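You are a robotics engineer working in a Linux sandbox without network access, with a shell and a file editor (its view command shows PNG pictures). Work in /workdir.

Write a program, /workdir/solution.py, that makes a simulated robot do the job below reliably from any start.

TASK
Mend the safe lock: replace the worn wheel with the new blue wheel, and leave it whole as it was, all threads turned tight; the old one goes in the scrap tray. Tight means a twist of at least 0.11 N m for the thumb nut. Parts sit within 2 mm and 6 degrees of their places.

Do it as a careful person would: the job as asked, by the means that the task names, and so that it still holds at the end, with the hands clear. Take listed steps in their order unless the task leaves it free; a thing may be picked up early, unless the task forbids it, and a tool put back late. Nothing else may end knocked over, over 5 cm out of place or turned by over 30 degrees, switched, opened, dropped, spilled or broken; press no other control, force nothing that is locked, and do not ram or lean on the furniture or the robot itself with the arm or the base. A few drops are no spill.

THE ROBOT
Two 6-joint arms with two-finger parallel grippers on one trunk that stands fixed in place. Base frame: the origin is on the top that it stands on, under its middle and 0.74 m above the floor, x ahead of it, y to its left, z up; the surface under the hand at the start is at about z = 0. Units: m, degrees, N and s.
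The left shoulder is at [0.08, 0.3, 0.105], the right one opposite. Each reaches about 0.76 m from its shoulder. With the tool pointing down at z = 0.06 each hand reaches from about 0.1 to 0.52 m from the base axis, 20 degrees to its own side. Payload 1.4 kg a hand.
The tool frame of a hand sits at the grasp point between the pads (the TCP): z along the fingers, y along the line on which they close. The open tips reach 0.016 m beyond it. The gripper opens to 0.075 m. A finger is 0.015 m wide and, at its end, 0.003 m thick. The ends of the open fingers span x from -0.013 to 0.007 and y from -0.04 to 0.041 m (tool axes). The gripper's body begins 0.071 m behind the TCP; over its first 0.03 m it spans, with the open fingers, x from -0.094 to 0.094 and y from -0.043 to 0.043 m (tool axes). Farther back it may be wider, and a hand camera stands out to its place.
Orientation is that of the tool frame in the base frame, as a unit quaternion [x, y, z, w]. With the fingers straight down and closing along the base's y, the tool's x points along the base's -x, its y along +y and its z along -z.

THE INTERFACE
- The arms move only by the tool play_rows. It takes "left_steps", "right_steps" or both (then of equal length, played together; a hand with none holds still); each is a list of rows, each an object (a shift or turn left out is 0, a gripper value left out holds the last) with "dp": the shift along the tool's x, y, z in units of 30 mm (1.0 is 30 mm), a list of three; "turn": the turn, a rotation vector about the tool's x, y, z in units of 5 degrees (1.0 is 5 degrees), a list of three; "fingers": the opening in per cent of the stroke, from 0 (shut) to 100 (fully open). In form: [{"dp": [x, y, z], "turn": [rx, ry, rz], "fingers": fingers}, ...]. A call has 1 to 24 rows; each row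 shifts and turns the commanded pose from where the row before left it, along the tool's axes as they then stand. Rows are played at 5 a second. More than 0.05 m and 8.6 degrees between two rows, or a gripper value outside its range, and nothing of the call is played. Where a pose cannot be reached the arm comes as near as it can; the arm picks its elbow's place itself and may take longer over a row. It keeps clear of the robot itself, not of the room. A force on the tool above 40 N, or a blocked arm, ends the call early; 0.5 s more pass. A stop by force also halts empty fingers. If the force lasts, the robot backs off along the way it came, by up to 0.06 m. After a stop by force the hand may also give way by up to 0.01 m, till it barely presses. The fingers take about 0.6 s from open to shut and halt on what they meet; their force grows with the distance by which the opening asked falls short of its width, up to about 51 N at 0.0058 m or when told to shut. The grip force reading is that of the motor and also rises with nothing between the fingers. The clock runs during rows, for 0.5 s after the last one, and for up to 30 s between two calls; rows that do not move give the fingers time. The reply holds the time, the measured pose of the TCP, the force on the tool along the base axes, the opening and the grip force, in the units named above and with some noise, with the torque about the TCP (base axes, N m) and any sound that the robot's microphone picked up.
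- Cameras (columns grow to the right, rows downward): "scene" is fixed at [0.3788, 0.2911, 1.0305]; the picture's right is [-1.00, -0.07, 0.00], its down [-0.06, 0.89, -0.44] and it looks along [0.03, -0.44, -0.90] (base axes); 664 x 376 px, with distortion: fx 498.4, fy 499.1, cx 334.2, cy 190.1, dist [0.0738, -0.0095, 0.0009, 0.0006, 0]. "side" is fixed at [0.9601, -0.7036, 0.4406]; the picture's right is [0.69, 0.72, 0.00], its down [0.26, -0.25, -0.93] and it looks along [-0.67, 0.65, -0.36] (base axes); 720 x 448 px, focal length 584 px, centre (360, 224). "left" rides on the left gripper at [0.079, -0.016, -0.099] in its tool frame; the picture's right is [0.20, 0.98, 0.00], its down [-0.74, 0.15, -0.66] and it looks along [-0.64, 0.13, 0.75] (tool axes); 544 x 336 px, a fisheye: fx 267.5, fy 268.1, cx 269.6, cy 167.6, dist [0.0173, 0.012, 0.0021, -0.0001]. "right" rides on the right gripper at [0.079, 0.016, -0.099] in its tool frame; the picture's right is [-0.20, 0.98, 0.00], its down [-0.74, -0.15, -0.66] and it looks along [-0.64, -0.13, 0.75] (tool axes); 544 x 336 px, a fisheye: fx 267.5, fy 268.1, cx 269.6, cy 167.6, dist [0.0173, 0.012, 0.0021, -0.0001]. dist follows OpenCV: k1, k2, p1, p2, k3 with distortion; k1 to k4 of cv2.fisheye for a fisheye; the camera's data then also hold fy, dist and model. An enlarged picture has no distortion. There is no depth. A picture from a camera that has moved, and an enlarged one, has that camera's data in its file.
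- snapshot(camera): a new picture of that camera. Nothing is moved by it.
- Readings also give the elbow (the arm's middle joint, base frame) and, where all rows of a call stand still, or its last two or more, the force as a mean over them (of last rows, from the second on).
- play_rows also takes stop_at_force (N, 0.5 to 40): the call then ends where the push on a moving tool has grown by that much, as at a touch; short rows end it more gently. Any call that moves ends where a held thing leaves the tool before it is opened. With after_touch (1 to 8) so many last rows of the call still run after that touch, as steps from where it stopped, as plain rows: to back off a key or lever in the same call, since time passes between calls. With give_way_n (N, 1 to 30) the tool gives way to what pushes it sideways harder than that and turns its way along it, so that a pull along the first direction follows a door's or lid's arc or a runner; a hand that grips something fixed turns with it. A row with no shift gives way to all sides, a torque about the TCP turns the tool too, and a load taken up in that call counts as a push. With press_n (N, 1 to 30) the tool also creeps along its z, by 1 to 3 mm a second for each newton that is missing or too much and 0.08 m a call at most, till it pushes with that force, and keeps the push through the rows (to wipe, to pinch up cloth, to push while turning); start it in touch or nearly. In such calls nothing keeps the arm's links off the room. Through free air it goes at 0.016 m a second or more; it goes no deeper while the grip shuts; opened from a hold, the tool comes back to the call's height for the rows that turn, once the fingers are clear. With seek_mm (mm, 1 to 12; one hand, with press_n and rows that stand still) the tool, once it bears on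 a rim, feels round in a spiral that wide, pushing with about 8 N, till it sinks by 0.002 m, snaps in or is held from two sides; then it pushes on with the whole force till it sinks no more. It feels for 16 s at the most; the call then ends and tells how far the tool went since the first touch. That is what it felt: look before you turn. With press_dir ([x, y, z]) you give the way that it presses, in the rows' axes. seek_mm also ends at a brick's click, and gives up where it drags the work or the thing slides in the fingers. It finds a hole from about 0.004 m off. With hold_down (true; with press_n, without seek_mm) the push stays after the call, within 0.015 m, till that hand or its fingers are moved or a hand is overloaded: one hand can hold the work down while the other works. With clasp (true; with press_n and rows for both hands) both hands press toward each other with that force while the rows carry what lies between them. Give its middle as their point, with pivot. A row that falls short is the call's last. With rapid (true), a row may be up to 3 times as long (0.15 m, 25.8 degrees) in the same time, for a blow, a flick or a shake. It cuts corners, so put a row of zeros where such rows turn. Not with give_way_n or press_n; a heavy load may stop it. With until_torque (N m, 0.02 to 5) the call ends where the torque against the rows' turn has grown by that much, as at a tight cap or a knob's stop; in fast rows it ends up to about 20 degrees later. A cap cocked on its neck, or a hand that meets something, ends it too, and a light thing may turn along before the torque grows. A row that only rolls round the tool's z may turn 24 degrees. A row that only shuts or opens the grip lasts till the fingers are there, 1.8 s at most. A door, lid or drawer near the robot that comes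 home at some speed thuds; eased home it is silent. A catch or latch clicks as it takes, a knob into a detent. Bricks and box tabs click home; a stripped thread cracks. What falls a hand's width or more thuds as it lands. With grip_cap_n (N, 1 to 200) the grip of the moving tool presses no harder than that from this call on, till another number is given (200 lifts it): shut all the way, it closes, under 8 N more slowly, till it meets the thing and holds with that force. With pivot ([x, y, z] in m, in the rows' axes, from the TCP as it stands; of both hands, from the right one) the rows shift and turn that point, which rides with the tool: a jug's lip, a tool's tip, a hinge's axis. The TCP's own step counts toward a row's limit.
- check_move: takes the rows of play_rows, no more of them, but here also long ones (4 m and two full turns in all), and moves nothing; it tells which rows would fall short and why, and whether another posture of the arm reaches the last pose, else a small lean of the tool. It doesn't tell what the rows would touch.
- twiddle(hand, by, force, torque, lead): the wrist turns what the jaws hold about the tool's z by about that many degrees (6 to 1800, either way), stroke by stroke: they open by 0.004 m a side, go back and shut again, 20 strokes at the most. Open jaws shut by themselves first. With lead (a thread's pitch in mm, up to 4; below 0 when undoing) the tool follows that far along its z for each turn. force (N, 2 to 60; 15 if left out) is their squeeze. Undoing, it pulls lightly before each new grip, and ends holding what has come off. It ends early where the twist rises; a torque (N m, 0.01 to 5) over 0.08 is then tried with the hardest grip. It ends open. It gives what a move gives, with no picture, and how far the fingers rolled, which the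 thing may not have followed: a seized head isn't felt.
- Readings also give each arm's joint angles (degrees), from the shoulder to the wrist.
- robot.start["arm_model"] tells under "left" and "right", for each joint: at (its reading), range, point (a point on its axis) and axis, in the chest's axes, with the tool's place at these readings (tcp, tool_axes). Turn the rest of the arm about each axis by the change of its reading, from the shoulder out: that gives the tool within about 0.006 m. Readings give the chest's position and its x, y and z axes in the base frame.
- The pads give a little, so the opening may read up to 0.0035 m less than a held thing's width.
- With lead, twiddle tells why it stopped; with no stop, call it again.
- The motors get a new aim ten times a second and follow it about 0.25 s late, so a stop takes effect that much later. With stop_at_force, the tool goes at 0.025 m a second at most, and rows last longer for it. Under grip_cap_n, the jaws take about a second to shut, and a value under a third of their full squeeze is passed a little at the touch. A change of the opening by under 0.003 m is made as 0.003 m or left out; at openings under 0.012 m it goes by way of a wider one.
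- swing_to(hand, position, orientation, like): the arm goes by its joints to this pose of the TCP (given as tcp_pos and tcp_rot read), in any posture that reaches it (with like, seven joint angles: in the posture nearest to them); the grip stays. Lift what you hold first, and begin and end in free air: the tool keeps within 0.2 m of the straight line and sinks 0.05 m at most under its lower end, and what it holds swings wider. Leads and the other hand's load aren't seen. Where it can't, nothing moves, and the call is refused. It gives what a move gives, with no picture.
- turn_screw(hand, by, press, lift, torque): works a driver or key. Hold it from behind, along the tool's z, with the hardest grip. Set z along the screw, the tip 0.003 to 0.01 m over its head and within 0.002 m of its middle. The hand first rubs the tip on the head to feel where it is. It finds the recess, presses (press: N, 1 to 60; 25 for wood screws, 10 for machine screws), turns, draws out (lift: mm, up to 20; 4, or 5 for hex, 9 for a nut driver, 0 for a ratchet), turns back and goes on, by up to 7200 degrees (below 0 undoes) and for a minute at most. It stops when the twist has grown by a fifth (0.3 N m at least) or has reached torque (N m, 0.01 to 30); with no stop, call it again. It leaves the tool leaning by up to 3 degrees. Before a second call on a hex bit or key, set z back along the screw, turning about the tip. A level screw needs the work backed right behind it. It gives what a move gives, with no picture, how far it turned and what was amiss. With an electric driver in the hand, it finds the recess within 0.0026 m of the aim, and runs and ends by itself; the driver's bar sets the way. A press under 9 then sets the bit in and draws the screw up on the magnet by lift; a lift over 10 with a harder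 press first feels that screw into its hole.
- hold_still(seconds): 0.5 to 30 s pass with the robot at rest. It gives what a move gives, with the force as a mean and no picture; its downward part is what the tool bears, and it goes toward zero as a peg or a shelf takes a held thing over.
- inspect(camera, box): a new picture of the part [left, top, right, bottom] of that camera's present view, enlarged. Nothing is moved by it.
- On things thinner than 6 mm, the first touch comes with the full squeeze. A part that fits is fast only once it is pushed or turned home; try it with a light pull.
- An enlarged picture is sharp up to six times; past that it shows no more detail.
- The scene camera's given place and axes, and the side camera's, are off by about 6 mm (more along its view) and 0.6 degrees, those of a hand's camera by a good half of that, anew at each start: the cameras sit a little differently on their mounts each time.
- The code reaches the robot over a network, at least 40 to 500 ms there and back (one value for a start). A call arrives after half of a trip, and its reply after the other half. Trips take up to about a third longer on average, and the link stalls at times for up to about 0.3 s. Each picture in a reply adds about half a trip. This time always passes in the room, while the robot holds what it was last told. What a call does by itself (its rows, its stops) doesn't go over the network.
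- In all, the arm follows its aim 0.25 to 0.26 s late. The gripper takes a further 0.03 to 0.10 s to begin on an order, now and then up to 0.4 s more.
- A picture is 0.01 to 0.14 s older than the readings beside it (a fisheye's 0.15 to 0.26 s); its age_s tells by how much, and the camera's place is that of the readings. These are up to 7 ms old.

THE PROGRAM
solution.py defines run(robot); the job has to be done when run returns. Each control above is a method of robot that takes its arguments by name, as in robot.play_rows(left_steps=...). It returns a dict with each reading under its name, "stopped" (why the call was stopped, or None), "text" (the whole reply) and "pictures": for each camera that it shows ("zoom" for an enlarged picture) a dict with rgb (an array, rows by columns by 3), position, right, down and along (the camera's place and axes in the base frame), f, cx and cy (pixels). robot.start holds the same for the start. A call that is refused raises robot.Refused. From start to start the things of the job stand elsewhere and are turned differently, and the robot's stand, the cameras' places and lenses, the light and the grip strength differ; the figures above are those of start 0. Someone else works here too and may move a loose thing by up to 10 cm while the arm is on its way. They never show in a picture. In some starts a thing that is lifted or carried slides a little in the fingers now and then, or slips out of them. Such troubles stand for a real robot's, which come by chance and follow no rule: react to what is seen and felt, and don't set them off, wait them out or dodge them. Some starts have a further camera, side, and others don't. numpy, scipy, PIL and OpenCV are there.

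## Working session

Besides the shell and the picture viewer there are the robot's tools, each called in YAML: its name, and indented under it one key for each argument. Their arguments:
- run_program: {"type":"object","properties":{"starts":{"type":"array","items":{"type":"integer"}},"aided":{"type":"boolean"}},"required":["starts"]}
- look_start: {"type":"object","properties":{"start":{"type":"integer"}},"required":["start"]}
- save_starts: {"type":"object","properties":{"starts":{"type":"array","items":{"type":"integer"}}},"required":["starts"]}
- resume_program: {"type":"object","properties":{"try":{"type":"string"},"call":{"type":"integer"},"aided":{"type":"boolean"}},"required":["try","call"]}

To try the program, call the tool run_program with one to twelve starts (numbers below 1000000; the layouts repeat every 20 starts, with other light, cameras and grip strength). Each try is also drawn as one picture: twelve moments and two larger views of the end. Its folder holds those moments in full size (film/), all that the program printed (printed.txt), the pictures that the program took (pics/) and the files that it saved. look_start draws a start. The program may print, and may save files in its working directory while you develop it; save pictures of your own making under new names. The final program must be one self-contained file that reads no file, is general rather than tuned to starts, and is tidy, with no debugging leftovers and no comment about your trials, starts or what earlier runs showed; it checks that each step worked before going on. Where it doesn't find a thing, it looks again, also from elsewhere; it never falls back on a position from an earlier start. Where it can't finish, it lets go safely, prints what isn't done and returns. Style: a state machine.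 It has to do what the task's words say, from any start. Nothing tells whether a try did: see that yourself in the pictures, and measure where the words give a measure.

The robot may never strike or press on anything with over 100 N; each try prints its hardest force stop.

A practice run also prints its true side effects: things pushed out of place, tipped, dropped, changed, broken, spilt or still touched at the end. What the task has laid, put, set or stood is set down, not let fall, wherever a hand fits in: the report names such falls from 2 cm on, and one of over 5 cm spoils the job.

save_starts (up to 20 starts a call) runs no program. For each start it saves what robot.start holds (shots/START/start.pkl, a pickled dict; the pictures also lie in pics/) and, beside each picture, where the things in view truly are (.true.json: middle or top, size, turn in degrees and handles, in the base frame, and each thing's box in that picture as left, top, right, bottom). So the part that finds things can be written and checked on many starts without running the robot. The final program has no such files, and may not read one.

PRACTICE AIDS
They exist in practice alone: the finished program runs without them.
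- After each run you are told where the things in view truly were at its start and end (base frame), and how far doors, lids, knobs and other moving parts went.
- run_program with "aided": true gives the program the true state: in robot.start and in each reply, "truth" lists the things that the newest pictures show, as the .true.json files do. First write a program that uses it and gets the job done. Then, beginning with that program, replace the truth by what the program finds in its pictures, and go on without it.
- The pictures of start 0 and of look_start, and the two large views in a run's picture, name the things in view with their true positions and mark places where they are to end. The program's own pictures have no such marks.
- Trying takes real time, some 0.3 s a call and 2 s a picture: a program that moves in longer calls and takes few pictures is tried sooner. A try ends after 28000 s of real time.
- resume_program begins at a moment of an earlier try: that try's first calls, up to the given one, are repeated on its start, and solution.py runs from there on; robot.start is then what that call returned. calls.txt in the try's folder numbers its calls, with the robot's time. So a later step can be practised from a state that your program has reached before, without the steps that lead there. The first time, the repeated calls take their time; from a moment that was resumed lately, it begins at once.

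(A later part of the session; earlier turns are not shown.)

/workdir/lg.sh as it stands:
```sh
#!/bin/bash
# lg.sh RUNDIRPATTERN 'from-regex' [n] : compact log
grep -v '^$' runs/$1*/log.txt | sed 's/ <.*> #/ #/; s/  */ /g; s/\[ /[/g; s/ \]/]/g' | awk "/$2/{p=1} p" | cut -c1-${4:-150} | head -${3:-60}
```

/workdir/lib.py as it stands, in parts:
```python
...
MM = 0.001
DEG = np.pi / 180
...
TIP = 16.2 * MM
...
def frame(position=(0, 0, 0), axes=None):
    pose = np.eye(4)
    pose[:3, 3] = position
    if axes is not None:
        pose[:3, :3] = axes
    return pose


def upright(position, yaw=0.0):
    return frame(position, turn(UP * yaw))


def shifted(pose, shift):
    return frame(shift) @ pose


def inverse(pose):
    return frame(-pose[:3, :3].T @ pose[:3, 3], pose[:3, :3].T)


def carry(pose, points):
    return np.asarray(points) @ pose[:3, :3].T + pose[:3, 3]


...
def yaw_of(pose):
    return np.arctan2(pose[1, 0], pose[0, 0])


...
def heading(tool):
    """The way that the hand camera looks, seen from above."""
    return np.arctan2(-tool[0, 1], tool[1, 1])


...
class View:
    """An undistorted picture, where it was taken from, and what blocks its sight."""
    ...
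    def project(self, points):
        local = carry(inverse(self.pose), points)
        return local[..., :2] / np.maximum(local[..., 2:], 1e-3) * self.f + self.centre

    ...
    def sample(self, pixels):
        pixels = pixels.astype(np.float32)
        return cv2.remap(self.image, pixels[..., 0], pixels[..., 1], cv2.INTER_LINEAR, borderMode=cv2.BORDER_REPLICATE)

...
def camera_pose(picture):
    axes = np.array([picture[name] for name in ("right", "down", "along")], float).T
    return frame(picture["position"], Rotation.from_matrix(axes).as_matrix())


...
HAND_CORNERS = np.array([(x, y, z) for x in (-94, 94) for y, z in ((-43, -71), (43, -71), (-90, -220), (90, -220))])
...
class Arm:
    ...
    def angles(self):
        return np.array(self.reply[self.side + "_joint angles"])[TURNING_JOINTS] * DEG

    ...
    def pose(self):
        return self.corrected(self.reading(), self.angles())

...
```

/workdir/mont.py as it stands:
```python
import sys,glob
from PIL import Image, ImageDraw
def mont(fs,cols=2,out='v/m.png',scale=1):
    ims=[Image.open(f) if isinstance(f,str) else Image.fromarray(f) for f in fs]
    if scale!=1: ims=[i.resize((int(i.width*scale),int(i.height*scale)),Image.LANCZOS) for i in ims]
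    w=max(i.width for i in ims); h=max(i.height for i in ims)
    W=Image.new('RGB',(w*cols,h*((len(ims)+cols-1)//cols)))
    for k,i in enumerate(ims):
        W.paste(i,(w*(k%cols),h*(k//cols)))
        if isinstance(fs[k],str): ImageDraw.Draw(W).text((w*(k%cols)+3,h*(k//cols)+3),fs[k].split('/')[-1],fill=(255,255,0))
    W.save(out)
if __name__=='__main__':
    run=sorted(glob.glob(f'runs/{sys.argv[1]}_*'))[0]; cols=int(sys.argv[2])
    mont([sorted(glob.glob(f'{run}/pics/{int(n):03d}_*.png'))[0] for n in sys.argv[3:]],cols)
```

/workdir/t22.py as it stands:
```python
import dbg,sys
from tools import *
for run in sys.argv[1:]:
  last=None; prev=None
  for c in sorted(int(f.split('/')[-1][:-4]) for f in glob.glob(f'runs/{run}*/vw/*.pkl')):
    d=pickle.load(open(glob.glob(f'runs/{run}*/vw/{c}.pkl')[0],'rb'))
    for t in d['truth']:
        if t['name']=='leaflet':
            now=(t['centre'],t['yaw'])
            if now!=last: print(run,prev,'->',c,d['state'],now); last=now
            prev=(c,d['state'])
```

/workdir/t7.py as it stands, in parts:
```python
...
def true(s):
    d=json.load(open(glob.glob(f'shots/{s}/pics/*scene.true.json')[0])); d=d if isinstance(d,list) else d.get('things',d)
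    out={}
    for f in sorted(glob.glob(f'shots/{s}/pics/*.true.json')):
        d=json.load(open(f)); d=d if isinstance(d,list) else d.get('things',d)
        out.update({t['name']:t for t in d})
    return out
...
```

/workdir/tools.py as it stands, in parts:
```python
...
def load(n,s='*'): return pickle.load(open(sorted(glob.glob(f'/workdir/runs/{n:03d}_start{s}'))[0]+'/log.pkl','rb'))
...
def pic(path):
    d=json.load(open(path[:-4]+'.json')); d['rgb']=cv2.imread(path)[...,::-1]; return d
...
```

```bash
cd /workdir; ./lg.sh 044_start101 'lay_aside red' 60 190
```

```text
[lay_aside red wheel] t=607 call=347 cpu=16
 held 0.89/139 n0.0 [0.1 0. -0.1 -0.1 0.1 -0.] #352
 UNSETTLED 353 q [58.1 52.5 51.4 79.7 90.9 -28.9] droop [0.2 0.4 -0.1 -0.7 -0.1 -0.5]
 lag [0. -0.1 -0.5 0.4 0.3 0.] miss [-0.8 -0. -3.]
 lower [7. 6.] short 2.5 at [294.3 -62.8 2.5] F [1.8, -5.3, 7.5]
 see red wheel Arm True 0.95/166 n-0.5 [294. -64.4 3.] y-90.5 t0 d [-0.2 -1.8 -0.1] #358
red wheel: laid aside
[approach spacer] t=623 call=358 cpu=18
[pick spacer] t=623 call=358 cpu=18
 lock 0.85/424 [-0. -0.2 -0.3 0.1 0.1 -0.] #363
 see spacer Arm True 1.00/60 [293.1 78.4 29.1] y-90.0 t0 d [-0. 0.1 0.2] #364
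 grip 24.7 tips [293.1 77.7 30.1] h -90 tilt 0 F [2.5, -2.7, 1.5]
 held 0.84/61 [0.8 -0. -0.3 -0.2 -0.3 -0.] #372
[lay_aside spacer] t=646 call=372 cpu=18
 held 0.72/52x11 [-0. 0. -0. -0.2 0.1 -0.] #377
 lower [8.4 6.] short 2.4 at [229.2 -47.2 2.4] F [0.8, -2.5, 8.2]
 see spacer Arm True 0.98/96 [229.2 -47.3 3.4] y-60.0 t0 d [0.2 -0.6 0.1] #383
spacer: laid aside
[approach worn wheel] t=661 call=383 cpu=19
[pick worn wheel] t=661 call=383 cpu=19
 lock 0.82/395 [-0.1 0.1 0.1 -0. -0.1 0.] #388
 see worn whee Arm True 0.84/114 n0.5 [293.6 78.3 21.1] y-89.5 t0 d [0.4 -0.1 -0.5] #389
 grip 44.9 tips [293. 78.6 22.6] h -90 tilt 0 F [-0.2, -0.2, -0.3]
TROUBLE: the arm ended 31 mm from its aim: stopped in row 5 (left hand): the held thing left the tool; the commanded pose is now the measured one (call 394)
[recover worn wheel] t=679 call=394 cpu=19
[find_part worn wheel] t=683 call=397 cpu=19
 see worn whee Arm True 0.83/121 n-0.5 [292.4 77.6 21.6] y-90.0 t0 d [-0.2 0.4 0.5] #400
TROUBLE: the worn wheel lay elsewhere than expected (call 400)
[recover worn wheel] t=684 call=400 cpu=22
[approach worn wheel] t=691 call=403 cpu=22
[pick worn wheel] t=691 call=403 cpu=22
 lock 0.69/331x7 [0.2 0.3 -0.1 0. 0. -0.] #407
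 see worn whee Arm True 0.84/114 n0.0 [293.5 78.2 21.1] y-90.0 t0 d [1.1 0.6 -0.5] #408
 grip 44.9 tips [293.4 78.9 22.9] h -90 tilt 0 F [-0.1, 0.8, -1.0]
 held 0.72/113x11 n0.0 [1.7 0.1 -0.2 -0.1 -0.1 -0.] #416
[scrap worn wheel] t=712 call=416 cpu=25
 see scrap tra Arm True 0.82/115x6 [260.2 -225.3 5.8] y-89.8 t0 d [-4.8 -7. 5.8] #420
 lower [8. 3.] short -3.1 at [250.3 -205.4 18.4] F [3.8, -7.3, 2.4]
 lower [8. 3.] short 7.4 at [250.7 -205.3 17.8] F [2.6, -2.4, 3.5]
 see worn whee Arm True 0.83/145 n0.0 [251.2 -206.8 10.1] y-68.5 t0 d [0.3 -1.7 1.] #428
worn wheel: put in the scrap tray
[approach blue wheel] t=732 call=428 cpu=26
 see blue whee Arm True 0.96/167 n0.0 [243.8 302. 10.5] y-90.0 t0 d [0.6 4.7 -1.5] #432
[pick blue wheel] t=740 call=432 cpu=27
 see blue whee Arm True 0.97/169 n0.0 [244. 300.3 10.8] y-90.0 t0 d [0.2 -1.7 0.3] #435
 grip 44.9 tips [243.9 300.9 13.3] h -90 tilt 0 F [-0.3, -0.3, 0.0]
 held 0.86/132 n-0.5 [0.8 -0. -0.2 0.1 0.5 0.5] #441
[insert blue wheel] t=755 call=441 cpu=28
 lock 0.91/298 [-0.3 -0.4 0.1 -0.1 -0. -0.] held-seat [-1. -3.2 38. -0.3 0.1 0.2] #446
 held 0.82/126 n0.5 [-0. -0. -0. -0.1 0. -0.5] #447
 lower drift [0. 0. 0.] [5.1 7.] short -1.1 at [293.8 77.7 46.9] F [0.6, -2.1, 9.5]
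 lock 0.90/283 [0.1 0.2 -0. 0.1 0.1 -0.] held-seat [0.5 -1.9 25.5 -0.1 0.2 0.2] #452
 held 0.76/118x11 n-0.5 [0.1 -0. -0.1 0.1 0.3 0.5] #454
 lower drift [0.2 -0.9 0.] [6.2 7.] short -7.0 at [293.9 79.4 41.] F [0.6, -0.1, 0.8]
 lower [19.4 4.] short -0.3 at [293.9 79. 21.3] F [-0.1, 0.8, 3.4]
[check_seat blue wheel] t=791 call=463 cpu=30
 lock 0.87/414 [0.1 0.1 0.1 0. -0.1 -0.] #465
 see blue whee Arm True 0.76/104 n0.5 [293.5 78.2 21.3] y-89.5 t0 d [0.3 -0.1 -0.3] #466
blue wheel: fitted
[approach spacer] t=793 call=466 cpu=31
```

```bash
cd /workdir; grep -v '^$' runs/044_start102/log.txt | sed 's/  */ /g; s/\[ /[/g; s/ \]/]/g' | awk '/approach blue/{p=1} p' | cut -c1-230 | head -50; python3 t22.py 044_start102 2>&1 | tail -5
```

```text
[approach blue wheel] t=626 call=418 cpu=22
 see blue whee Arm True 0.97/169 n-1.0 [247.9 300.9 11.] y-95.9 t0 d [-0.1 1.6 -0.2] <blue w [250. 301. 16.] y-95.0 t0> #422
[pick blue wheel] t=634 call=422 cpu=22
 see blue whee Arm True 0.97/169 n0.5 [248.2 299.6 11.1] y-95.4 t0 d [0.3 -1.4 0.1] <blue w [250. 301. 16.] y-95.0 t0> #426
 grip 44.8 tips [247.5 299.3 13.] h -95 tilt 0 F [0.6, -0.2, -0.5]
TROUBLE: the arm ended 31 mm from its aim: stopped in row 6 (left hand): the held thing left the tool; the commanded pose is now the measured one (call 434)
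[recover blue wheel] t=655 call=434 cpu=23
[find_part blue wheel] t=658 call=437 cpu=23
 see blue whee Arm True 0.87/69 n-0.0 [297. 78.7 6.3] y-95.3 t0 d [2.2 -10.7 -6.6] <blue w [261. 298. 17.] y-97.0 t26> #440
 see blue whee Arm True 0.99/172x4 n-6.0 [257.4 298.5 13.5] y-97.2 t27 d [-0.2 0.9 0.8] <blue w [261. 298. 17.] y-97.0 t26> #441
TROUBLE: the blue wheel lay elsewhere than expected (call 441)
[recover blue wheel] t=659 call=441 cpu=30
[approach blue wheel] t=669 call=444 cpu=30
 see blue whee Arm True 0.93/162x4 n0.0 [253.2 299.1 13.8] y-96.9 t27 d [-4.2 0.6 0.3] <blue w [261. 298. 17.] y-97.0 t26> #448
[pick blue wheel] t=675 call=448 cpu=31
TROUBLE: the arm ended 29 mm from its aim: stopped in row 4 (left hand): the arm was blocked; the commanded pose is now the measured one (call 449)
[recover blue wheel] t=678 call=449 cpu=31
[approach blue wheel] t=681 call=452 cpu=31
 see blue whee Arm True 0.97/169x4 n-0.5 [251.5 298.2 13.4] y-97.5 t27 d [-1.6 -0.8 -0.4] <blue w [261. 298. 17.] y-97.0 t26> #454
[pick blue wheel] t=682 call=454 cpu=32
TROUBLE: the arm ended 11 mm from its aim: stopped in row 5 (left hand): the arm was blocked; the commanded pose is now the measured one (call 455)
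[recover blue wheel] t=685 call=455 cpu=32
[approach blue wheel] t=689 call=458 cpu=32
 see blue whee Arm True 0.99/172x4 n0.0 [253.3 299. 13.7] y-97.6 t27 d [1.7 0.8 0.3] <blue w [261. 298. 17.] y-97.0 t26> #460
[pick blue wheel] t=690 call=460 cpu=33
 see blue whee Arm True 0.94/163x4 n0.0 [253.5 299. 13.9] y-97.4 t27 d [0.2 -0. 0.1] <blue w [261. 298. 17.] y-97.0 t26> #465
 grip 44.3 tips [256. 298.8 16.9] h -18 tilt 21 F [-1.1, 0.1, 0.0]
 held 0.88/137 n0.0 [0.2 0. -0.2 -0.6 -0. 0.] #471
[lay_aside blue wheel] t=708 call=471 cpu=34
 held 0.94/146 n0.0 [0.1 -0. -0.1 -0. 0. 0.] #476
 lower [7.9 6.] short 2.0 at [251.6 -82.4 2.] F [1.5, -2.0, 7.2]
 see blue whee Arm True 0.98/171 n0.0 [252.1 -82.3 2.5] y-90.5 t0 d [0.8 0.6 -0.1] <blue w [256. -79. 4.] y-90.0 t0> #482
TROUBLE: the blue wheel has to be taken anew (call 482)
[recover blue wheel] t=724 call=482 cpu=36
[approach blue wheel] t=729 call=485 cpu=36
 see blue whee Arm True 0.97/169 n0.0 [252.5 -83. 2.3] y-90.5 t0 d [0.4 -0.7 -0.3] <blue w [256. -79. 4.] y-90.0 t0> #489
[pick blue wheel] t=734 call=489 cpu=36
 see blue whee Arm True 0.98/170 n0.5 [252.9 -82.5 1.8] y-90.0 t0 d [0.4 0.6 -0.5] <blue w [256. -79. 4.] y-90.0 t0> #492
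 grip 44.8 tips [252.8 -83.1 4.4] h -90 tilt 0 F [0.5, -1.6, 0.2]
 held 0.94/145 n-0.5 [-0.1 0. -1.7 -0.1 -0.6 0.5] #503
[insert blue wheel] t=756 call=503 cpu=37
 lock 0.90/281 [-0.5 -0.5 -0.1 -0.1 -0. -0.1] held-seat [-0.4 -1.3 35.1 -0.1 0.5 -0.1] #508
 held 0.79/123x11 n0.0 [0.1 -0. -0.1 -0.1 0.2 -0.] #509
 lower drift [0. 0. 0.] [7.2 7.] short -6.7 at [296.9 77.5 41.3] F [-0.6, -1.8, 0.4]
 lower [19.7 4.] short -0.2 at [296.7 77.4 21.4] F [0.0, -0.3, 4.2]
[check_seat blue wheel] t=783 call=520 cpu=39
 lock 0.85/401 [0.3 0.3 0.3 0.1 0. -0.] #522
 see blue whee Arm True 0.77/106 n0.5 [297.7 77.7 21.3] y-90.0 t0 d [0.2 0.1 -0.3] <blue w [300. 80. 25.] y-90.0 t0> #523
blue wheel: fitted
[approach spacer] t=785 call=523 cpu=39
044_start102 None -> 1 find_lock ([0.515, 0.112, 0.133], -70.0)
044_start102 (448, 'approach') -> 454 approach ([0.518, 0.113, 0.133], -70.0)
044_start102 (454, 'approach') -> 460 approach ([0.522, 0.115, 0.133], -71.0)
044_start102 (460, 'approach') -> 465 pick ([0.526, 0.116, 0.133], -72.0)
044_start102 (465, 'pick') -> 471 pick ([0.529, 0.117, 0.133], -73.0)
```

```bash
cd /workdir; ls runs/044_start102 | head -20; ls runs/044_start102/film; sed -n '445,472p' runs/044_start102/calls.txt | cut -c1-200; grep -B1 -A3 'blocked' runs/044_start102/log.txt | cut -c1-300 | head; cat tools.py | head -50
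```

```text
bad_10_see.jpg
bad_11_see.jpg
bad_35_see.jpg
bad_36_see.jpg
bad_37_see.jpg
bad_38_see.jpg
bad_40_see.jpg
bad_41_see.jpg
bad_42_see.jpg
bad_43_see.jpg
bad_602_held.jpg
bad_8_see.jpg
bad_9_see.jpg
calls.txt
film
film.png
log.txt
pics
printed.txt
solution.py
00_0s.png
01_47s.png
02_95s.png
03_152s.png
04_242s.png
05_378s.png
06_613s.png
07_756s.png
08_932s.png
09_1149s.png
10_1413s.png
11_1575s.png
445 670.5 s play_rows
446 674.0 s play_rows
447 674.8 s play_rows
448 675.0 s inspect
449 677.5 s play_rows
450 678.4 s play_rows
451 679.7 s play_rows
452 680.6 s swing_to
453 681.7 s play_rows
454 681.9 s inspect
455 684.9 s play_rows
456 685.8 s play_rows
457 687.7 s play_rows
458 688.6 s swing_to
459 689.6 s play_rows
460 689.8 s inspect
461 692.5 s play_rows
462 694.4 s play_rows
463 696.2 s play_rows
464 698.1 s play_rows
465 698.3 s inspect
466 701.1 s play_rows
467 702.4 s play_rows
468 703.3 s play_rows
469 704.9 s play_rows
470 707.6 s play_rows
471 707.8 s inspect
472 708.7 s inspect
[pick blue wheel] t=675 call=448 cpu=31
TROUBLE: the arm ended 29 mm from its aim: stopped in row 4 (left hand): the arm was blocked; the commanded pose is now the measured one (call 449)
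[recover blue wheel] t=678 call=449 cpu=31
[approach blue wheel] t=681 call=452 cpu=31
    see blue whee Arm True 0.97/169x4 n-0.5 [251.5 298.2  13.4] y-97.5 t27 d [-1.6 -0.8 -0.4] <blue w [261. 298.  17.] y-97.0 t26> #454
[pick blue wheel] t=682 call=454 cpu=32
TROUBLE: the arm ended 11 mm from its aim: stopped in row 5 (left hand): the arm was blocked; the commanded pose is now the measured one (call 455)
[recover blue wheel] t=685 call=455 cpu=32
[approach blue wheel] t=689 call=458 cpu=32
    see blue whee Arm True 0.99/172x4 n0.0 [253.3 299.   13.7] y-97.6 t27 d [1.7 0.8 0.3] <blue w [261. 298.  17.] y-97.0 t26> #460
import pickle,glob,json
from lib import *
from mont import mont
np.set_printoptions(suppress=True,linewidth=170,precision=1)
def load(n,s='*'): return pickle.load(open(sorted(glob.glob(f'/workdir/runs/{n:03d}_start{s}'))[0]+'/log.pkl','rb'))
def readpose(r,h): return frame(r[h+'_tcp_pos'],Rotation.from_quat(r[h+'_tcp_rot']).as_matrix())
def draw(view,*items,scale=1):
    im=cv2.resize(view.image.clip(0,255).astype(np.uint8),None,fx=scale,fy=scale,interpolation=cv2.INTER_CUBIC)
    for shape,pose in items:
        pts,pix,n,t=view.outline(shape,pose)
        if not len(pts): continue
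        m,s=view.steps(pix,n,t,2.0)
        for p,mm,ss in zip(pix,m,s):
            c=(0,255,0) if ss>.085 and abs(mm)<1.3 else (255,0,255)
            cv2.circle(im,tuple(np.round(((p+.5)*scale-.5)*16).astype(int)),14,c,-1,cv2.LINE_AA,4)
    return im
def six(d): return np.r_[d[:3]/MM,d[3:]/DEG]
def bundle(shape,obs,names=None,fixed=(),reach=3.0):
    """obs: list of (view,pose). Linear BA of per-prism dx,dy,dtop,dlow,growx,growy (mm). fixed: (prism,param) pairs"""
    K=len(shape.pieces); H=np.eye(6*K)*0.05; b=np.zeros(6*K); N=np.zeros(K)
    for i,j in fixed: H[6*i+j,6*i+j]+=1e8
    data=[]
    for view,pose in obs:
        pts,pix,n,t=view.outline(shape,pose); m,s=view.steps(pix,n,t,reach); w=np.clip((s-.05)/.12,0,1)
        g=np.stack([((view.project(carry(pose,pts+1e-5*e))-pix)*n).sum(1) for e in np.eye(3)],1)/1e-5*MM
        Jp=np.c_[g,np.cross(pts*10,g)]; J=np.zeros((len(pts),6*K)); best=np.full(len(pts),1e9)
        for k,(at,pr) in enumerate(shape.pieces):
            l=carry(inverse(at),pts); d=length(l[:,None,:2]-pr.outline[None]); j=d.argmin(1)
            dd=d.min(1)+10*np.maximum(0,np.maximum(l[:,2]-pr.high,pr.low-l[:,2])); sel=(dd<best)&(dd<0.004); best[sel]=dd[sel]
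            gl=g@at[:3,:3]; nn=pr.normals[j]; box=len(np.unique(pr.normals,axis=0))==4
            row=np.c_[gl[:,0],gl[:,1],gl[:,2]*(abs(l[:,2]-pr.high)<1e-6),gl[:,2]*(abs(l[:,2]-pr.low)<1e-6)*(pr.high>pr.low),
                      gl[:,0]*np.sign(l[:,0]-pr.outline[:,0].mean())*(abs(l[:,0]-pr.outline[:,0].mean())>np.ptp(pr.outline[:,0])/2-1e-5) if box else (gl[:,:2]*nn).sum(1), gl[:,1]*np.sign(l[:,1]-pr.outline[:,1].mean())*(abs(l[:,1]-pr.outline[:,1].mean())>np.ptp(pr.outline[:,1])/2-1e-5)*box]
            J[sel]=0; J[sel,6*k:6*k+6]=row[sel]
        data.append([J,Jp,m,w,np.zeros(6)])
    x=np.zeros(6*K)
    for sc in (3,2,1,.7,.6,.6):
        HH=H.copy(); bb=b.copy(); keep=[]
        for J,Jp,m,w,y in data:
            ww=w/(1+((m-J@x-Jp@y)/sc)**2)**2
            A=np.linalg.inv(Jp.T@(Jp*ww[:,None])+1e-4*np.eye(6)); B=J.T@(Jp*ww[:,None])
            HH+=J.T@(J*ww[:,None])-B@A@B.T; bb+=J.T@(ww*m)-B@A@(Jp.T@(ww*m)); keep.append((A,ww))
        x=np.linalg.solve(HH,bb)
        for d,(A,ww) in zip(data,keep): d[4]=A@(d[1].T@(ww*(d[2]-d[0]@x)))
    sd=np.sqrt(np.diag(np.linalg.inv(HH)))
    for k in range(K):
        pr=shape.pieces[k][1]
        print(k,'at',carry(shape.pieces[k][0],np.r_[pr.outline.mean(0),pr.high])*1000,'r',round(np.ptp(pr.outline[:,0])*500,1),' d:',' '.join(f'{nm}={v:+.2f}' for nm,v,s in zip(('x','y','top','low','gx','gy'),x[6*k:],sd[6*k:]) if 1e-3<s<.5))
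def pic(path):
    d=json.load(open(path[:-4]+'.json')); d['rgb']=cv2.imread(path)[...,::-1]; return d
def picview(path,blockers=()): p=pic(path); return View(p,camera_pose(p),blockers)
```

```bash
cd /workdir; ./lg.sh 044_start101 'approach red wheel. t=8' 40 190; grep -v '^$' runs/044_start101/log.txt | sed 's/  */ /g; s/\[ /[/g; s/ \]/]/g' | grep -n 'see red' | cut -c1-200 | head -20
```

```text
[approach red wheel] t=848 call=501 cpu=32
 see red wheel Arm False 0.00/0 [294. -64.4 3.] #505
[find_part red wheel] t=854 call=505 cpu=32
TROUBLE: the red wheel is nowhere to be seen (call 639)
[recover red wheel] t=1153 call=639 cpu=142
[find_part red wheel] t=1158 call=642 cpu=142
 see red wheel Arm False 0.94/34x4 [286.1 80.4 23.2] #691
 see red wheel Arm False 0.75/18 [293.5 90.1 22.8] #697
 see red wheel Arm False 0.36/25x4 [291.3 93.1 22.4] #698
TROUBLE: the red wheel is nowhere to be seen (call 779)
[recover red wheel] t=1473 call=779 cpu=267
[find_part red wheel] t=1479 call=782 cpu=267
 see red wheel Arm False 0.47/28x4 [285.7 98.8 7.2] #821
 see red wheel Arm False 0.92/34x4 [285.9 80.6 22.9] #832
 see red wheel Arm False 0.28/25x4 [289.9 94.5 25.] #838
TROUBLE: the red wheel is nowhere to be seen (call 919)
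[recover red wheel] t=1794 call=919 cpu=392
[find_part red wheel] t=1799 call=922 cpu=392
 see red wheel Arm False 0.87/20x4 [293.1 90.7 21.6] #976
TROUBLE: the red wheel is nowhere to be seen (call 1057)
[recover red wheel] t=2118 call=1057 cpu=523
[find_part red wheel] t=2124 call=1060 cpu=523
 see red wheel Arm False 0.83/20x4 [293.4 89.7 20.4] #1114
TROUBLE: the red wheel is nowhere to be seen (call 1195)
[recover red wheel] t=2435 call=1195 cpu=646
[find_part red wheel] t=2440 call=1198 cpu=646
 see red wheel Arm False 0.27/26x4 [285.3 100.4 50.5] #1252
 see red wheel Arm False 0.80/20x4 [289.9 89.9 20.9] #1253
TROUBLE: the red wheel is nowhere to be seen (call 1334)
[recover red wheel] t=2750 call=1334 cpu=766
[find_part red wheel] t=2755 call=1337 cpu=766
 see red wheel Arm False 0.75/18x4 [290. 93.1 23.1] #1391
TROUBLE: the red wheel is nowhere to be seen (call 1472)
[recover red wheel] t=3063 call=1472 cpu=886
[find_part red wheel] t=3069 call=1475 cpu=886
 see red wheel Arm False 0.94/34x4 [286.3 80.6 22.8] #1524
TROUBLE: the red wheel is nowhere to be seen (call 1610)
[recover red wheel] t=3373 call=1610 cpu=1001
[find_part red wheel] t=3378 call=1613 cpu=1001
 see red wheel Arm False 0.55/21 [287.1 95.9 7.1] #1616
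62: see red wheel Arm True 0.91/137 n0.0 [293.2 78.4 32.7] y-90.0 t0 d [-0. 0.1 -0.2] <red wh [300. 80. 37.] y-90.0 t0> #339
70: see red wheel Arm True 0.95/166 n-0.5 [294. -64.4 3.] y-90.5 t0 d [-0.2 -1.8 -0.1] <red wh [303. -62. 4.] y-90.0 t0> #358
140: see red wheel Arm False 0.00/0 [294. -64.4 3.] <red wh [385. -93. 4.] y-88.0 t0> #505
145: see red wheel Arm False 0.94/34x4 [286.1 80.4 23.2] #691
146: see red wheel Arm False 0.75/18 [293.5 90.1 22.8] #697
147: see red wheel Arm False 0.36/25x4 [291.3 93.1 22.4] #698
151: see red wheel Arm False 0.47/28x4 [285.7 98.8 7.2] <red wh [385. -93. 4.] y-88.0 t0> #821
152: see red wheel Arm False 0.92/34x4 [285.9 80.6 22.9] #832
153: see red wheel Arm False 0.28/25x4 [289.9 94.5 25.] #838
157: see red wheel Arm False 0.87/20x4 [293.1 90.7 21.6] #976
161: see red wheel Arm False 0.83/20x4 [293.4 89.7 20.4] #1114
165: see red wheel Arm False 0.27/26x4 [285.3 100.4 50.5] #1252
166: see red wheel Arm False 0.80/20x4 [289.9 89.9 20.9] #1253
170: see red wheel Arm False 0.75/18x4 [290. 93.1 23.1] #1391
174: see red wheel Arm False 0.94/34x4 [286.3 80.6 22.8] #1524
178: see red wheel Arm False 0.55/21 [287.1 95.9 7.1] <red wh [385. -93. 4.] y-88.0 t0> #1616
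179: see red wheel Arm False 0.40/36x4 [284.7 99.8 7.5] <red wh [385. -93. 4.] y-88.0 t0> #1617
180: see red wheel Arm False 0.31/22x4 [289.9 93.6 24.4] #1669
184: see red wheel Arm False 0.36/25x4 [290.3 93.6 24.3] #1807
185: see red wheel Arm False 0.20/22x4 [285.9 100.5 51.1] #1808
```

```bash
cd /workdir; ls shots | tr '\n' ' '; ls shots/1 shots/1/pics; python3 - <<'E'
import json,glob,numpy as np
for s in range(20):
    f=glob.glob(f'shots/{s}/pics/*scene.true.json')
    if not f: continue
    T=json.load(open(f[0])); T=T if isinstance(T,list) else T.get('things',T)
    if s==1: print([t for t in T if 'leaflet' in t['name']]); print([t['name'] for t in T])
    lock=[t for t in T if t['name'].startswith('lock') ]
    lf=[t for t in T if 'leaflet' in t['name']]
    print(s,[(t['name'][:10],t.get('centre'),t.get('yaw')) for t in lock[:1]+lf],lf[0].get('size') if lf else '')
E
```

```text
0 1 10 11 12 13 14 15 16 17 18 19 2 20 21 22 23 24 26 27 28 29 3 30 35 36 4 40 46 5 55 56 6 60 66 7 75 76 8 9 shots/1:
pics
start.pkl

shots/1/pics:
000_left.json
000_left.png
000_left.true.json
000_right.json
000_right.png
000_right.true.json
000_scene.json
000_scene.png
000_scene.true.json
000_side.json
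000_side.png
000_side.true.json
0 [('lock hood', [0.37, -0.05, 0.03], 0.0), ('leaflet', [0.374, 0.134, 0.133], -8.0)] [0.42, 0.193, 0.265]
[{'name': 'leaflet', 'centre': [0.554, -0.043, 0.133], 'size': [0.42, 0.193, 0.265], 'yaw': -80.0, 'tilt': 0, 'foot_top_z': [0.0, 0.265], 'box': [178, -2, 376, 155]}]
['blue wheel', 'lock hood', 'thumb nut', 'thumb nut', 'scrap', 'scrap tray', 'leaflet', 'relocker box', 'dial ring box']
1 [('lock hood', [0.3, 0.08, 0.03], -90.0), ('leaflet', [0.554, -0.043, 0.133], -80.0)] [0.42, 0.193, 0.265]
2 [('lock hood', [0.3, 0.08, 0.03], -90.0), ('leaflet', [0.515, 0.112, 0.133], -70.0)] [0.42, 0.193, 0.265]
3 [('lock hood', [0.3, 0.08, 0.03], -90.0), ('leaflet', [0.581, 0.097, 0.133], -89.0)] [0.42, 0.193, 0.265]
4 [('lock hood', [0.3, 0.08, 0.03], -90.0), ('leaflet', [0.504, 0.157, 0.133], -85.0)] [0.42, 0.193, 0.265]
5 [('lock hood', [0.3, 0.08, 0.03], -90.0), ('leaflet', [0.497, 0.198, 0.133], -84.0)] [0.42, 0.193, 0.265]
6 [('lock hood', [0.32, 0.0, 0.03], 0.0), ('leaflet', [0.434, 0.201, 0.133], 14.0)] [0.42, 0.193, 0.265]
7 [('lock hood', [0.3, 0.08, 0.03], -90.0), ('leaflet', [0.568, 0.126, 0.133], -74.0)] [0.42, 0.193, 0.265]
8 [('lock hood', [0.3, 0.08, 0.03], -90.0), ('leaflet', [0.532, 0.163, 0.133], -99.0)] [0.42, 0.193, 0.265]
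9 [('lock hood', [0.3, 0.08, 0.03], -90.0), ('leaflet', [0.626, 0.044, 0.133], -93.0)] [0.42, 0.193, 0.265]
10 [('lock hood', [0.3, 0.08, 0.03], -90.0), ('leaflet', [0.618, 0.025, 0.133], -99.0)] [0.42, 0.193, 0.265]
11 [('lock hood', [0.3, 0.08, 0.03], -90.0), ('leaflet', [0.537, 0.128, 0.133], -72.0)] [0.42, 0.193, 0.265]
12 [('lock hood', [0.3, 0.08, 0.03], -90.0), ('leaflet', [0.573, 0.1, 0.133], -71.0)] [0.42, 0.193, 0.265]
13 [('lock hood', [0.3, 0.08, 0.03], -90.0), ('leaflet', [0.596, 0.127, 0.133], -95.0)] [0.42, 0.193, 0.265]
14 [('lock hood', [0.3, 0.08, 0.03], -90.0), ('leaflet', [0.504, 0.192, 0.133], -76.0)] [0.42, 0.193, 0.265]
15 [('lock hood', [0.41, 0.198, 0.03], -135.0), ('leaflet', [0.626, 0.041, 0.133], -155.0)] [0.42, 0.193, 0.265]
16 [('lock hood', [0.41, 0.198, 0.03], -135.0), ('leaflet', [0.593, 0.109, 0.133], -143.0)] [0.42, 0.193, 0.265]
17 [('lock hood', [0.3, 0.08, 0.03], -90.0), ('leaflet', [0.632, -0.017, 0.133], -85.0)] [0.42, 0.193, 0.265]
18 [('lock hood', [0.3, 0.08, 0.03], -90.0), ('leaflet', [0.557, 0.072, 0.133], -85.0)] [0.42, 0.193, 0.265]
19 [('lock hood', [0.3, 0.08, 0.03], -90.0), ('leaflet', [0.584, 0.025, 0.133], -94.0)] [0.42, 0.193, 0.265]
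```

View /workdir/runs/044_start102/film.png

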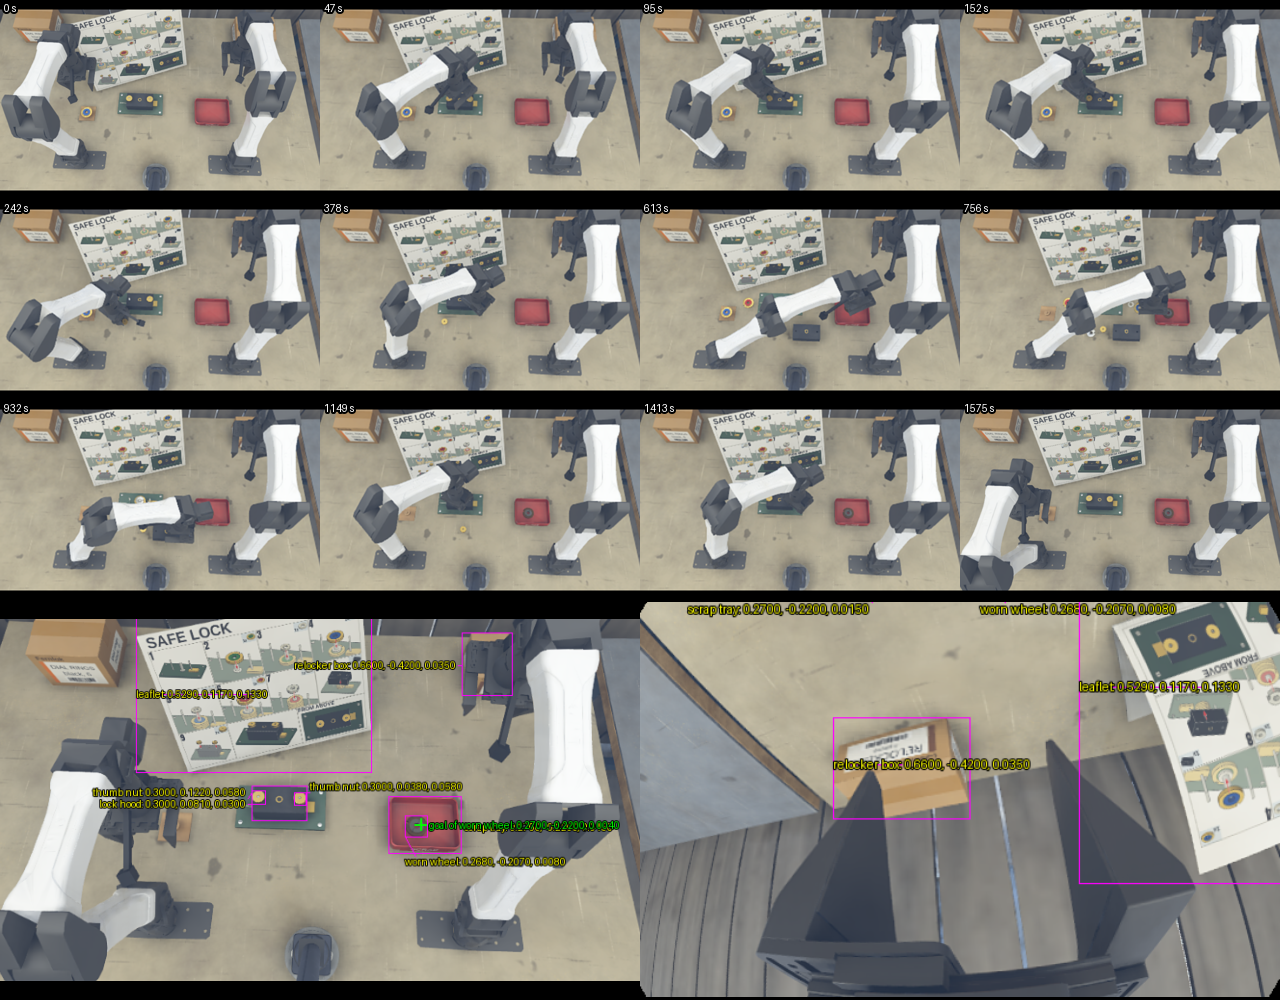

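```bash
cd /workdir; cat > t40.py <<'E'
import dbg,pickle
from lib import *
np.set_printoptions(suppress=True,precision=0,linewidth=150)
for n,lf in((449,(.515,.112,-70)),(455,(.518,.113,-70)),(465,(.526,.116,-72))):
    try: job,name,_=pickle.load(open(f'runs/044_start102/st/{n}.pkl','rb'))
    except Exception as e: print(e); continue
    a=job.arm; T=shifted(a.pose(),(.004,.002,0)); L=upright((lf[0],lf[1],0),lf[2]*DEG)
    print(n,name,'tips',carry(T,(0,0,TIP))/MM,'h',heading(T)/DEG,'zaxis',T[:3,2]*100,'F',a.reply['left_force'],'M',a.reply['left_moment'],a.angles()/DEG)
    pts=np.vstack([HAND_CORNERS*MM,[(-.095,y,-.052) for y in(-.055,.055)]])
    for p in pts:
        q=carry(inverse(L),carry(T,p))/MM; print('  ',p/MM,q,'gap',round(-96.5+.5*q[2]-q[1]))
print(a.pivots/MM, a.tool[:3,3]/MM)
E
python3 t40.py; python3 -c "
import json;d=json.load(open('/workdir/start0/pics/000_side.json'));print(d)" | cut -c1-300
```

```text
449 recover tips [264. 302.  57.] h -15.288213104653305 zaxis [-33.   6. -94.] F [-0.5, -0.1, -0.3] M [0.03, 0.03, 0.01] [  3.  17. 104.  80.  90. -13.]
   [-94. -43. -71.] [-162.  -98.  109.] gap 56
   [-94.  43. -71.] [-232.  -49.  106.] gap 5
   [ -94.  -90. -220.] [-99. -82. 251.] gap 111
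   [ -94.   90. -220.] [-246.   22.  245.] gap 4
   [ 94. -43. -71.] [-266. -242.  172.] gap 231
   [ 94.  43. -71.] [-336. -192.  169.] gap 180
   [  94.  -90. -220.] [-203. -226.  314.] gap 286
   [  94.   90. -220.] [-350. -122.  308.] gap 179
   [-95. -55. -52.] [-155. -110.   91.] gap 59
   [-95.  55. -52.] [-245.  -46.   88.] gap -6
455 recover tips [261. 301.  38.] h -18.76668470205921 zaxis [-34.   5. -94.] F [0.2, 0.9, 0.5] M [-0.01, -0.01, 0.01] [  4.  18. 108.  76.  90. -16.]
   [-94. -43. -71.] [-160. -110.   91.] gap 59
   [-94.  43. -71.] [-227.  -56.   85.] gap 2
   [ -94.  -90. -220.] [-99. -95. 234.] gap 115
   [ -94.   90. -220.] [-239.   18.  222.] gap -3
   [ 94. -43. -71.] [-274. -245.  154.] gap 226
   [ 94.  43. -71.] [-341. -192.  149.] gap 170
   [  94.  -90. -220.] [-213. -230.  297.] gap 282
   [  94.   90. -220.] [-353. -118.  285.] gap 164
   [-95. -55. -52.] [-153. -123.   73.] gap 63
   [-95.  55. -52.] [-239.  -54.   66.] gap -10
[Errno 2] No such file or directory: 'runs/044_start102/st/465.pkl'
[[ 60. 300.  64.]
 [ 80. 300. 105.]
 [100. 299. 368.]
 [352. 297. 374.]
 [391. 296. 300.]
 [351. 296. 265.]] [306. 294. 135.]
{'position': [0.9601, -0.7036, 0.4406], 'right': [0.6943, 0.7197, 0.0], 'down': [0.2565, -0.2474, -0.9343], 'along': [-0.6725, 0.6487, -0.3564], 'f': 584.5, 'cx': 360.0, 'cy': 224.0, 'age_s': 0.048}
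```

View /workdir/shots/2/pics/000_scene.png

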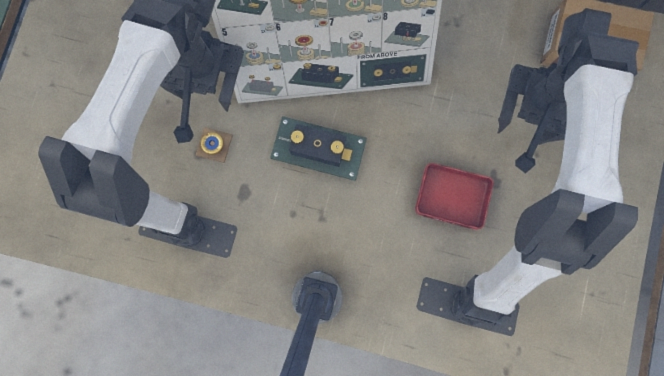

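```bash
cd /workdir; cp -r src old/src_ctx6; cat mont.py; cat > t41.py <<'E'
import sys,json,glob
from tools import *
ims=[]
for s in map(int,sys.argv[1:]):
    p=pic(f'shots/{s}/pics/000_scene.png'); T=json.load(open(f'shots/{s}/pics/000_scene.true.json')); T=T if isinstance(T,list) else T['things']
    lf=[t for t in T if 'leaflet' in t['name']][0]
    L=upright((*lf['centre'][:2],0),lf['yaw']*DEG)
    pts=carry(L,np.array([(-210,-96.5,0),(210,-96.5,0),(210,37,265),(-210,37,265)])*MM)
    cam=inverse(camera_pose(p)); K=np.array([[p['f'],0,p['cx']],[0,p.get('fy',p['f']),p['cy']],[0,0,1]])
    px=cv2.projectPoints(carry(cam,pts),np.zeros(3),np.zeros(3),K,np.array(p.get('dist',[0]*5),float))[0][:,0]
    im=np.ascontiguousarray(p['rgb'][...,::-1])
    for q in px: cv2.circle(im,tuple(int(v) for v in q),4,(0,0,255),1)
    cv2.putText(im,str(s),(5,20),0,.7,(0,255,255),2)
    ims.append(cv2.resize(im,(500,283),interpolation=cv2.INTER_AREA))
while len(ims)%3: ims.append(ims[0]*0)
cv2.imwrite('v/m.png',np.vstack([np.hstack(ims[i:i+3]) for i in range(0,len(ims),3)]))
E
rm -f v/m.png; python3 t41.py 0 1 3 5 6 9 13 15 16 17 20 26
```

```text
import sys,glob
from PIL import Image, ImageDraw
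def mont(fs,cols=2,out='v/m.png',scale=1):
    ims=[Image.open(f) if isinstance(f,str) else Image.fromarray(f) for f in fs]
    if scale!=1: ims=[i.resize((int(i.width*scale),int(i.height*scale)),Image.LANCZOS) for i in ims]
    w=max(i.width for i in ims); h=max(i.height for i in ims)
    W=Image.new('RGB',(w*cols,h*((len(ims)+cols-1)//cols)))
    for k,i in enumerate(ims):
        W.paste(i,(w*(k%cols),h*(k//cols)))
        if isinstance(fs[k],str): ImageDraw.Draw(W).text((w*(k%cols)+3,h*(k//cols)+3),fs[k].split('/')[-1],fill=(255,255,0))
    W.save(out)
if __name__=='__main__':
    run=sorted(glob.glob(f'runs/{sys.argv[1]}_*'))[0]; cols=int(sys.argv[2])
    mont([sorted(glob.glob(f'{run}/pics/{int(n):03d}_*.png'))[0] for n in sys.argv[3:]],cols)
```

View /workdir/v/m.png

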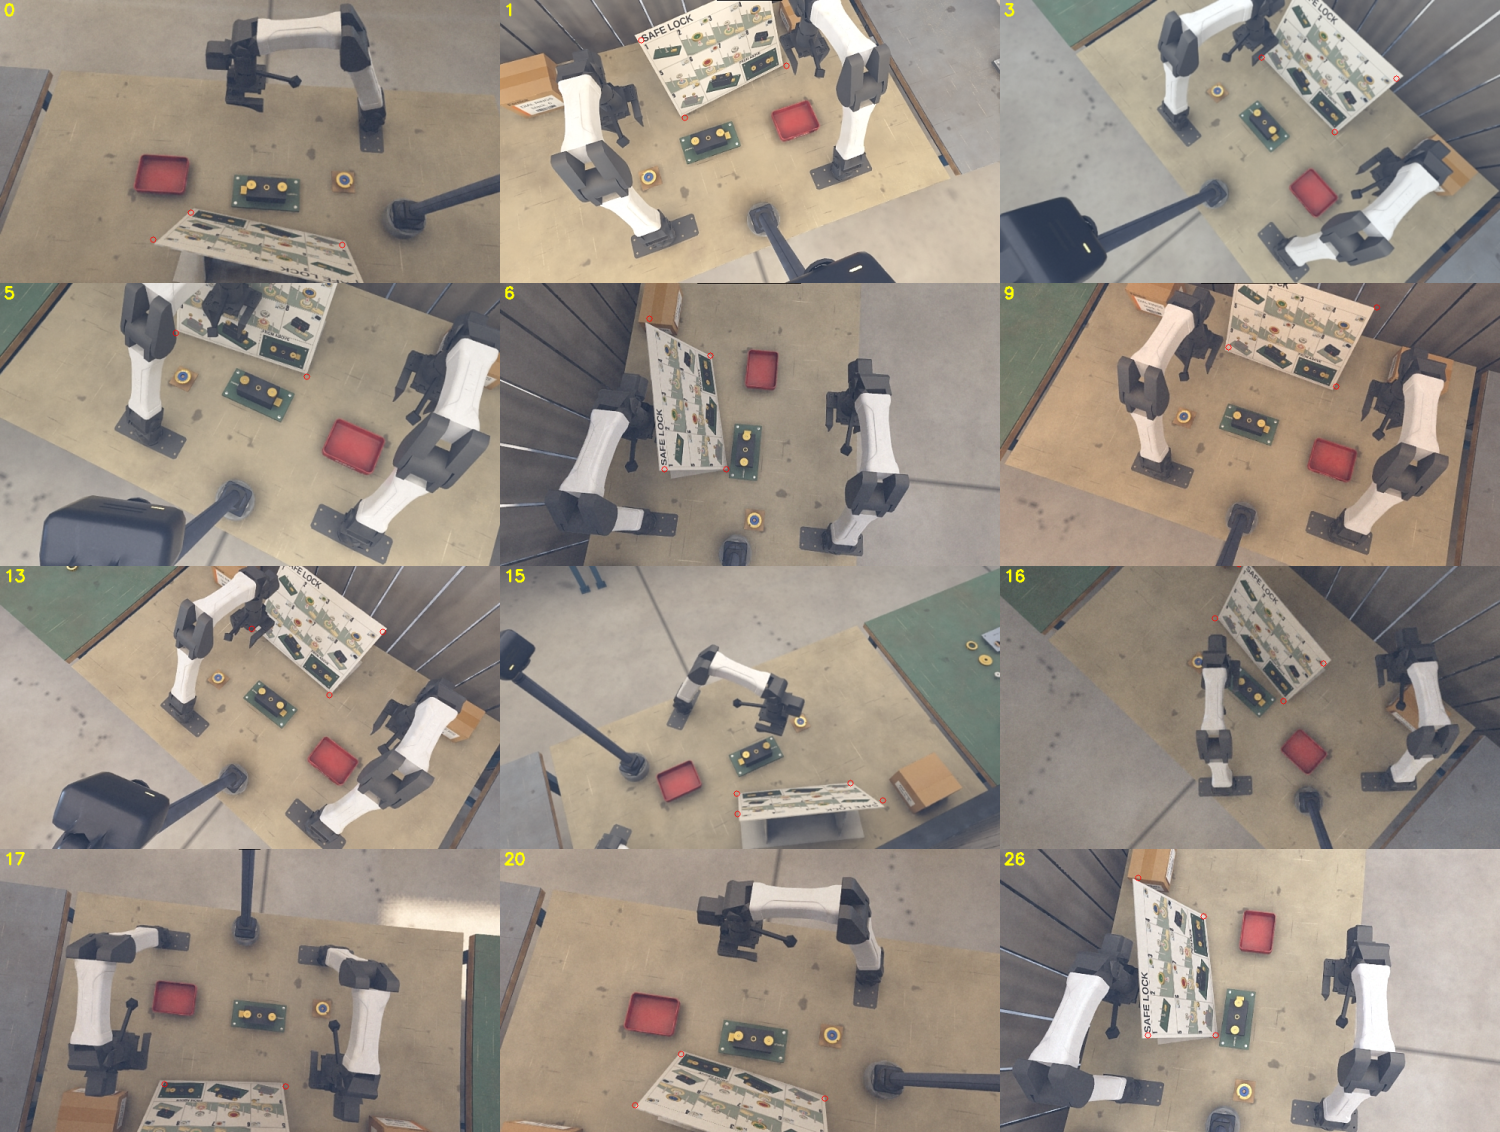

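```bash
cd /workdir; cat > t42.py <<'E'
import sys,json,glob
from tools import *
def undist(s):
    p=pic(f'shots/{s}/pics/000_scene.png'); K=np.array([[p['f'],0,p['cx']-.5],[0,p.get('fy',p['f']),p['cy']-.5],[0,0,1]]); K2=K.copy(); K2[1,1]=K[0,0]
    p['rgb']=cv2.undistort(np.ascontiguousarray(p['rgb']),K,np.array(p.get('dist',[0]*5),float),None,K2); return p
def truth(s):
    T=json.load(open(f'shots/{s}/pics/000_scene.true.json')); T=T if isinstance(T,list) else T['things']
    lf=[t for t in T if 'leaflet' in t['name']][0]; h=[t for t in T if 'hood' in t['name']][0]
    return upright((*lf['centre'][:2],0),lf['yaw']*DEG), upright((*h['centre'][:2],0),h['yaw']*DEG)
if __name__=='__main__':
    ims=[]
    for s in (1,9,3,26):
        p=undist(s); v=View(p,camera_pose(p)); L,_=truth(s)
        u,w=np.meshgrid(np.arange(-240,240),np.arange(320,-30,-1))
        pts=carry(L,np.stack([u,-96.5+w*np.sin(26.8*DEG),w*np.cos(26.8*DEG)],-1)*MM)
        ims.append(v.sample(v.project(pts)).astype(np.uint8))
    mont(ims,2)
    for s in range(20):
        L,K=truth(s); d=inverse(K)@L@frame((0,-.0965,0)); print(s,(d[:2,3]/MM).round(),round(yaw_of(d)/DEG),'ends y',carry(d,[(-.21,0,0),(.21,0,0)])[:,1].round(3)*1000)
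E
rm -f v/m.png; python3 t42.py
```

```text
0 [-9. 88.] -8 ends y [118.  59.]
1 [140. 159.] 10 ends y [122. 195.]
2 [  1. 124.] 20 ends y [ 52. 196.]
3 [-15. 185.] 1 ends y [181. 188.]
4 [-69. 108.] 5 ends y [ 90. 126.]
5 [-108.  101.] 6 ends y [ 79. 123.]
6 [137. 107.] 14 ends y [ 57. 158.]
7 [-19. 175.] 16 ends y [117. 233.]
8 [-98. 137.] -9 ends y [170. 104.]
9 [ 31. 230.] -3 ends y [241. 219.]
10 [ 40. 223.] -9 ends y [256. 190.]
11 [-18. 145.] 18 ends y [ 80. 210.]
12 [ 11. 182.] 19 ends y [113. 250.]
13 [-55. 200.] -5 ends y [218. 182.]
14 [-89. 110.] 14 ends y [ 60. 161.]
15 [-75. 173.] -20 ends y [245. 101.]
16 [-80.  97.] -8 ends y [126.  68.]
17 [105. 236.] 5 ends y [218. 254.]
18 [ 16. 161.] 5 ends y [143. 179.]
19 [ 48. 188.] -4 ends y [202. 173.]
```

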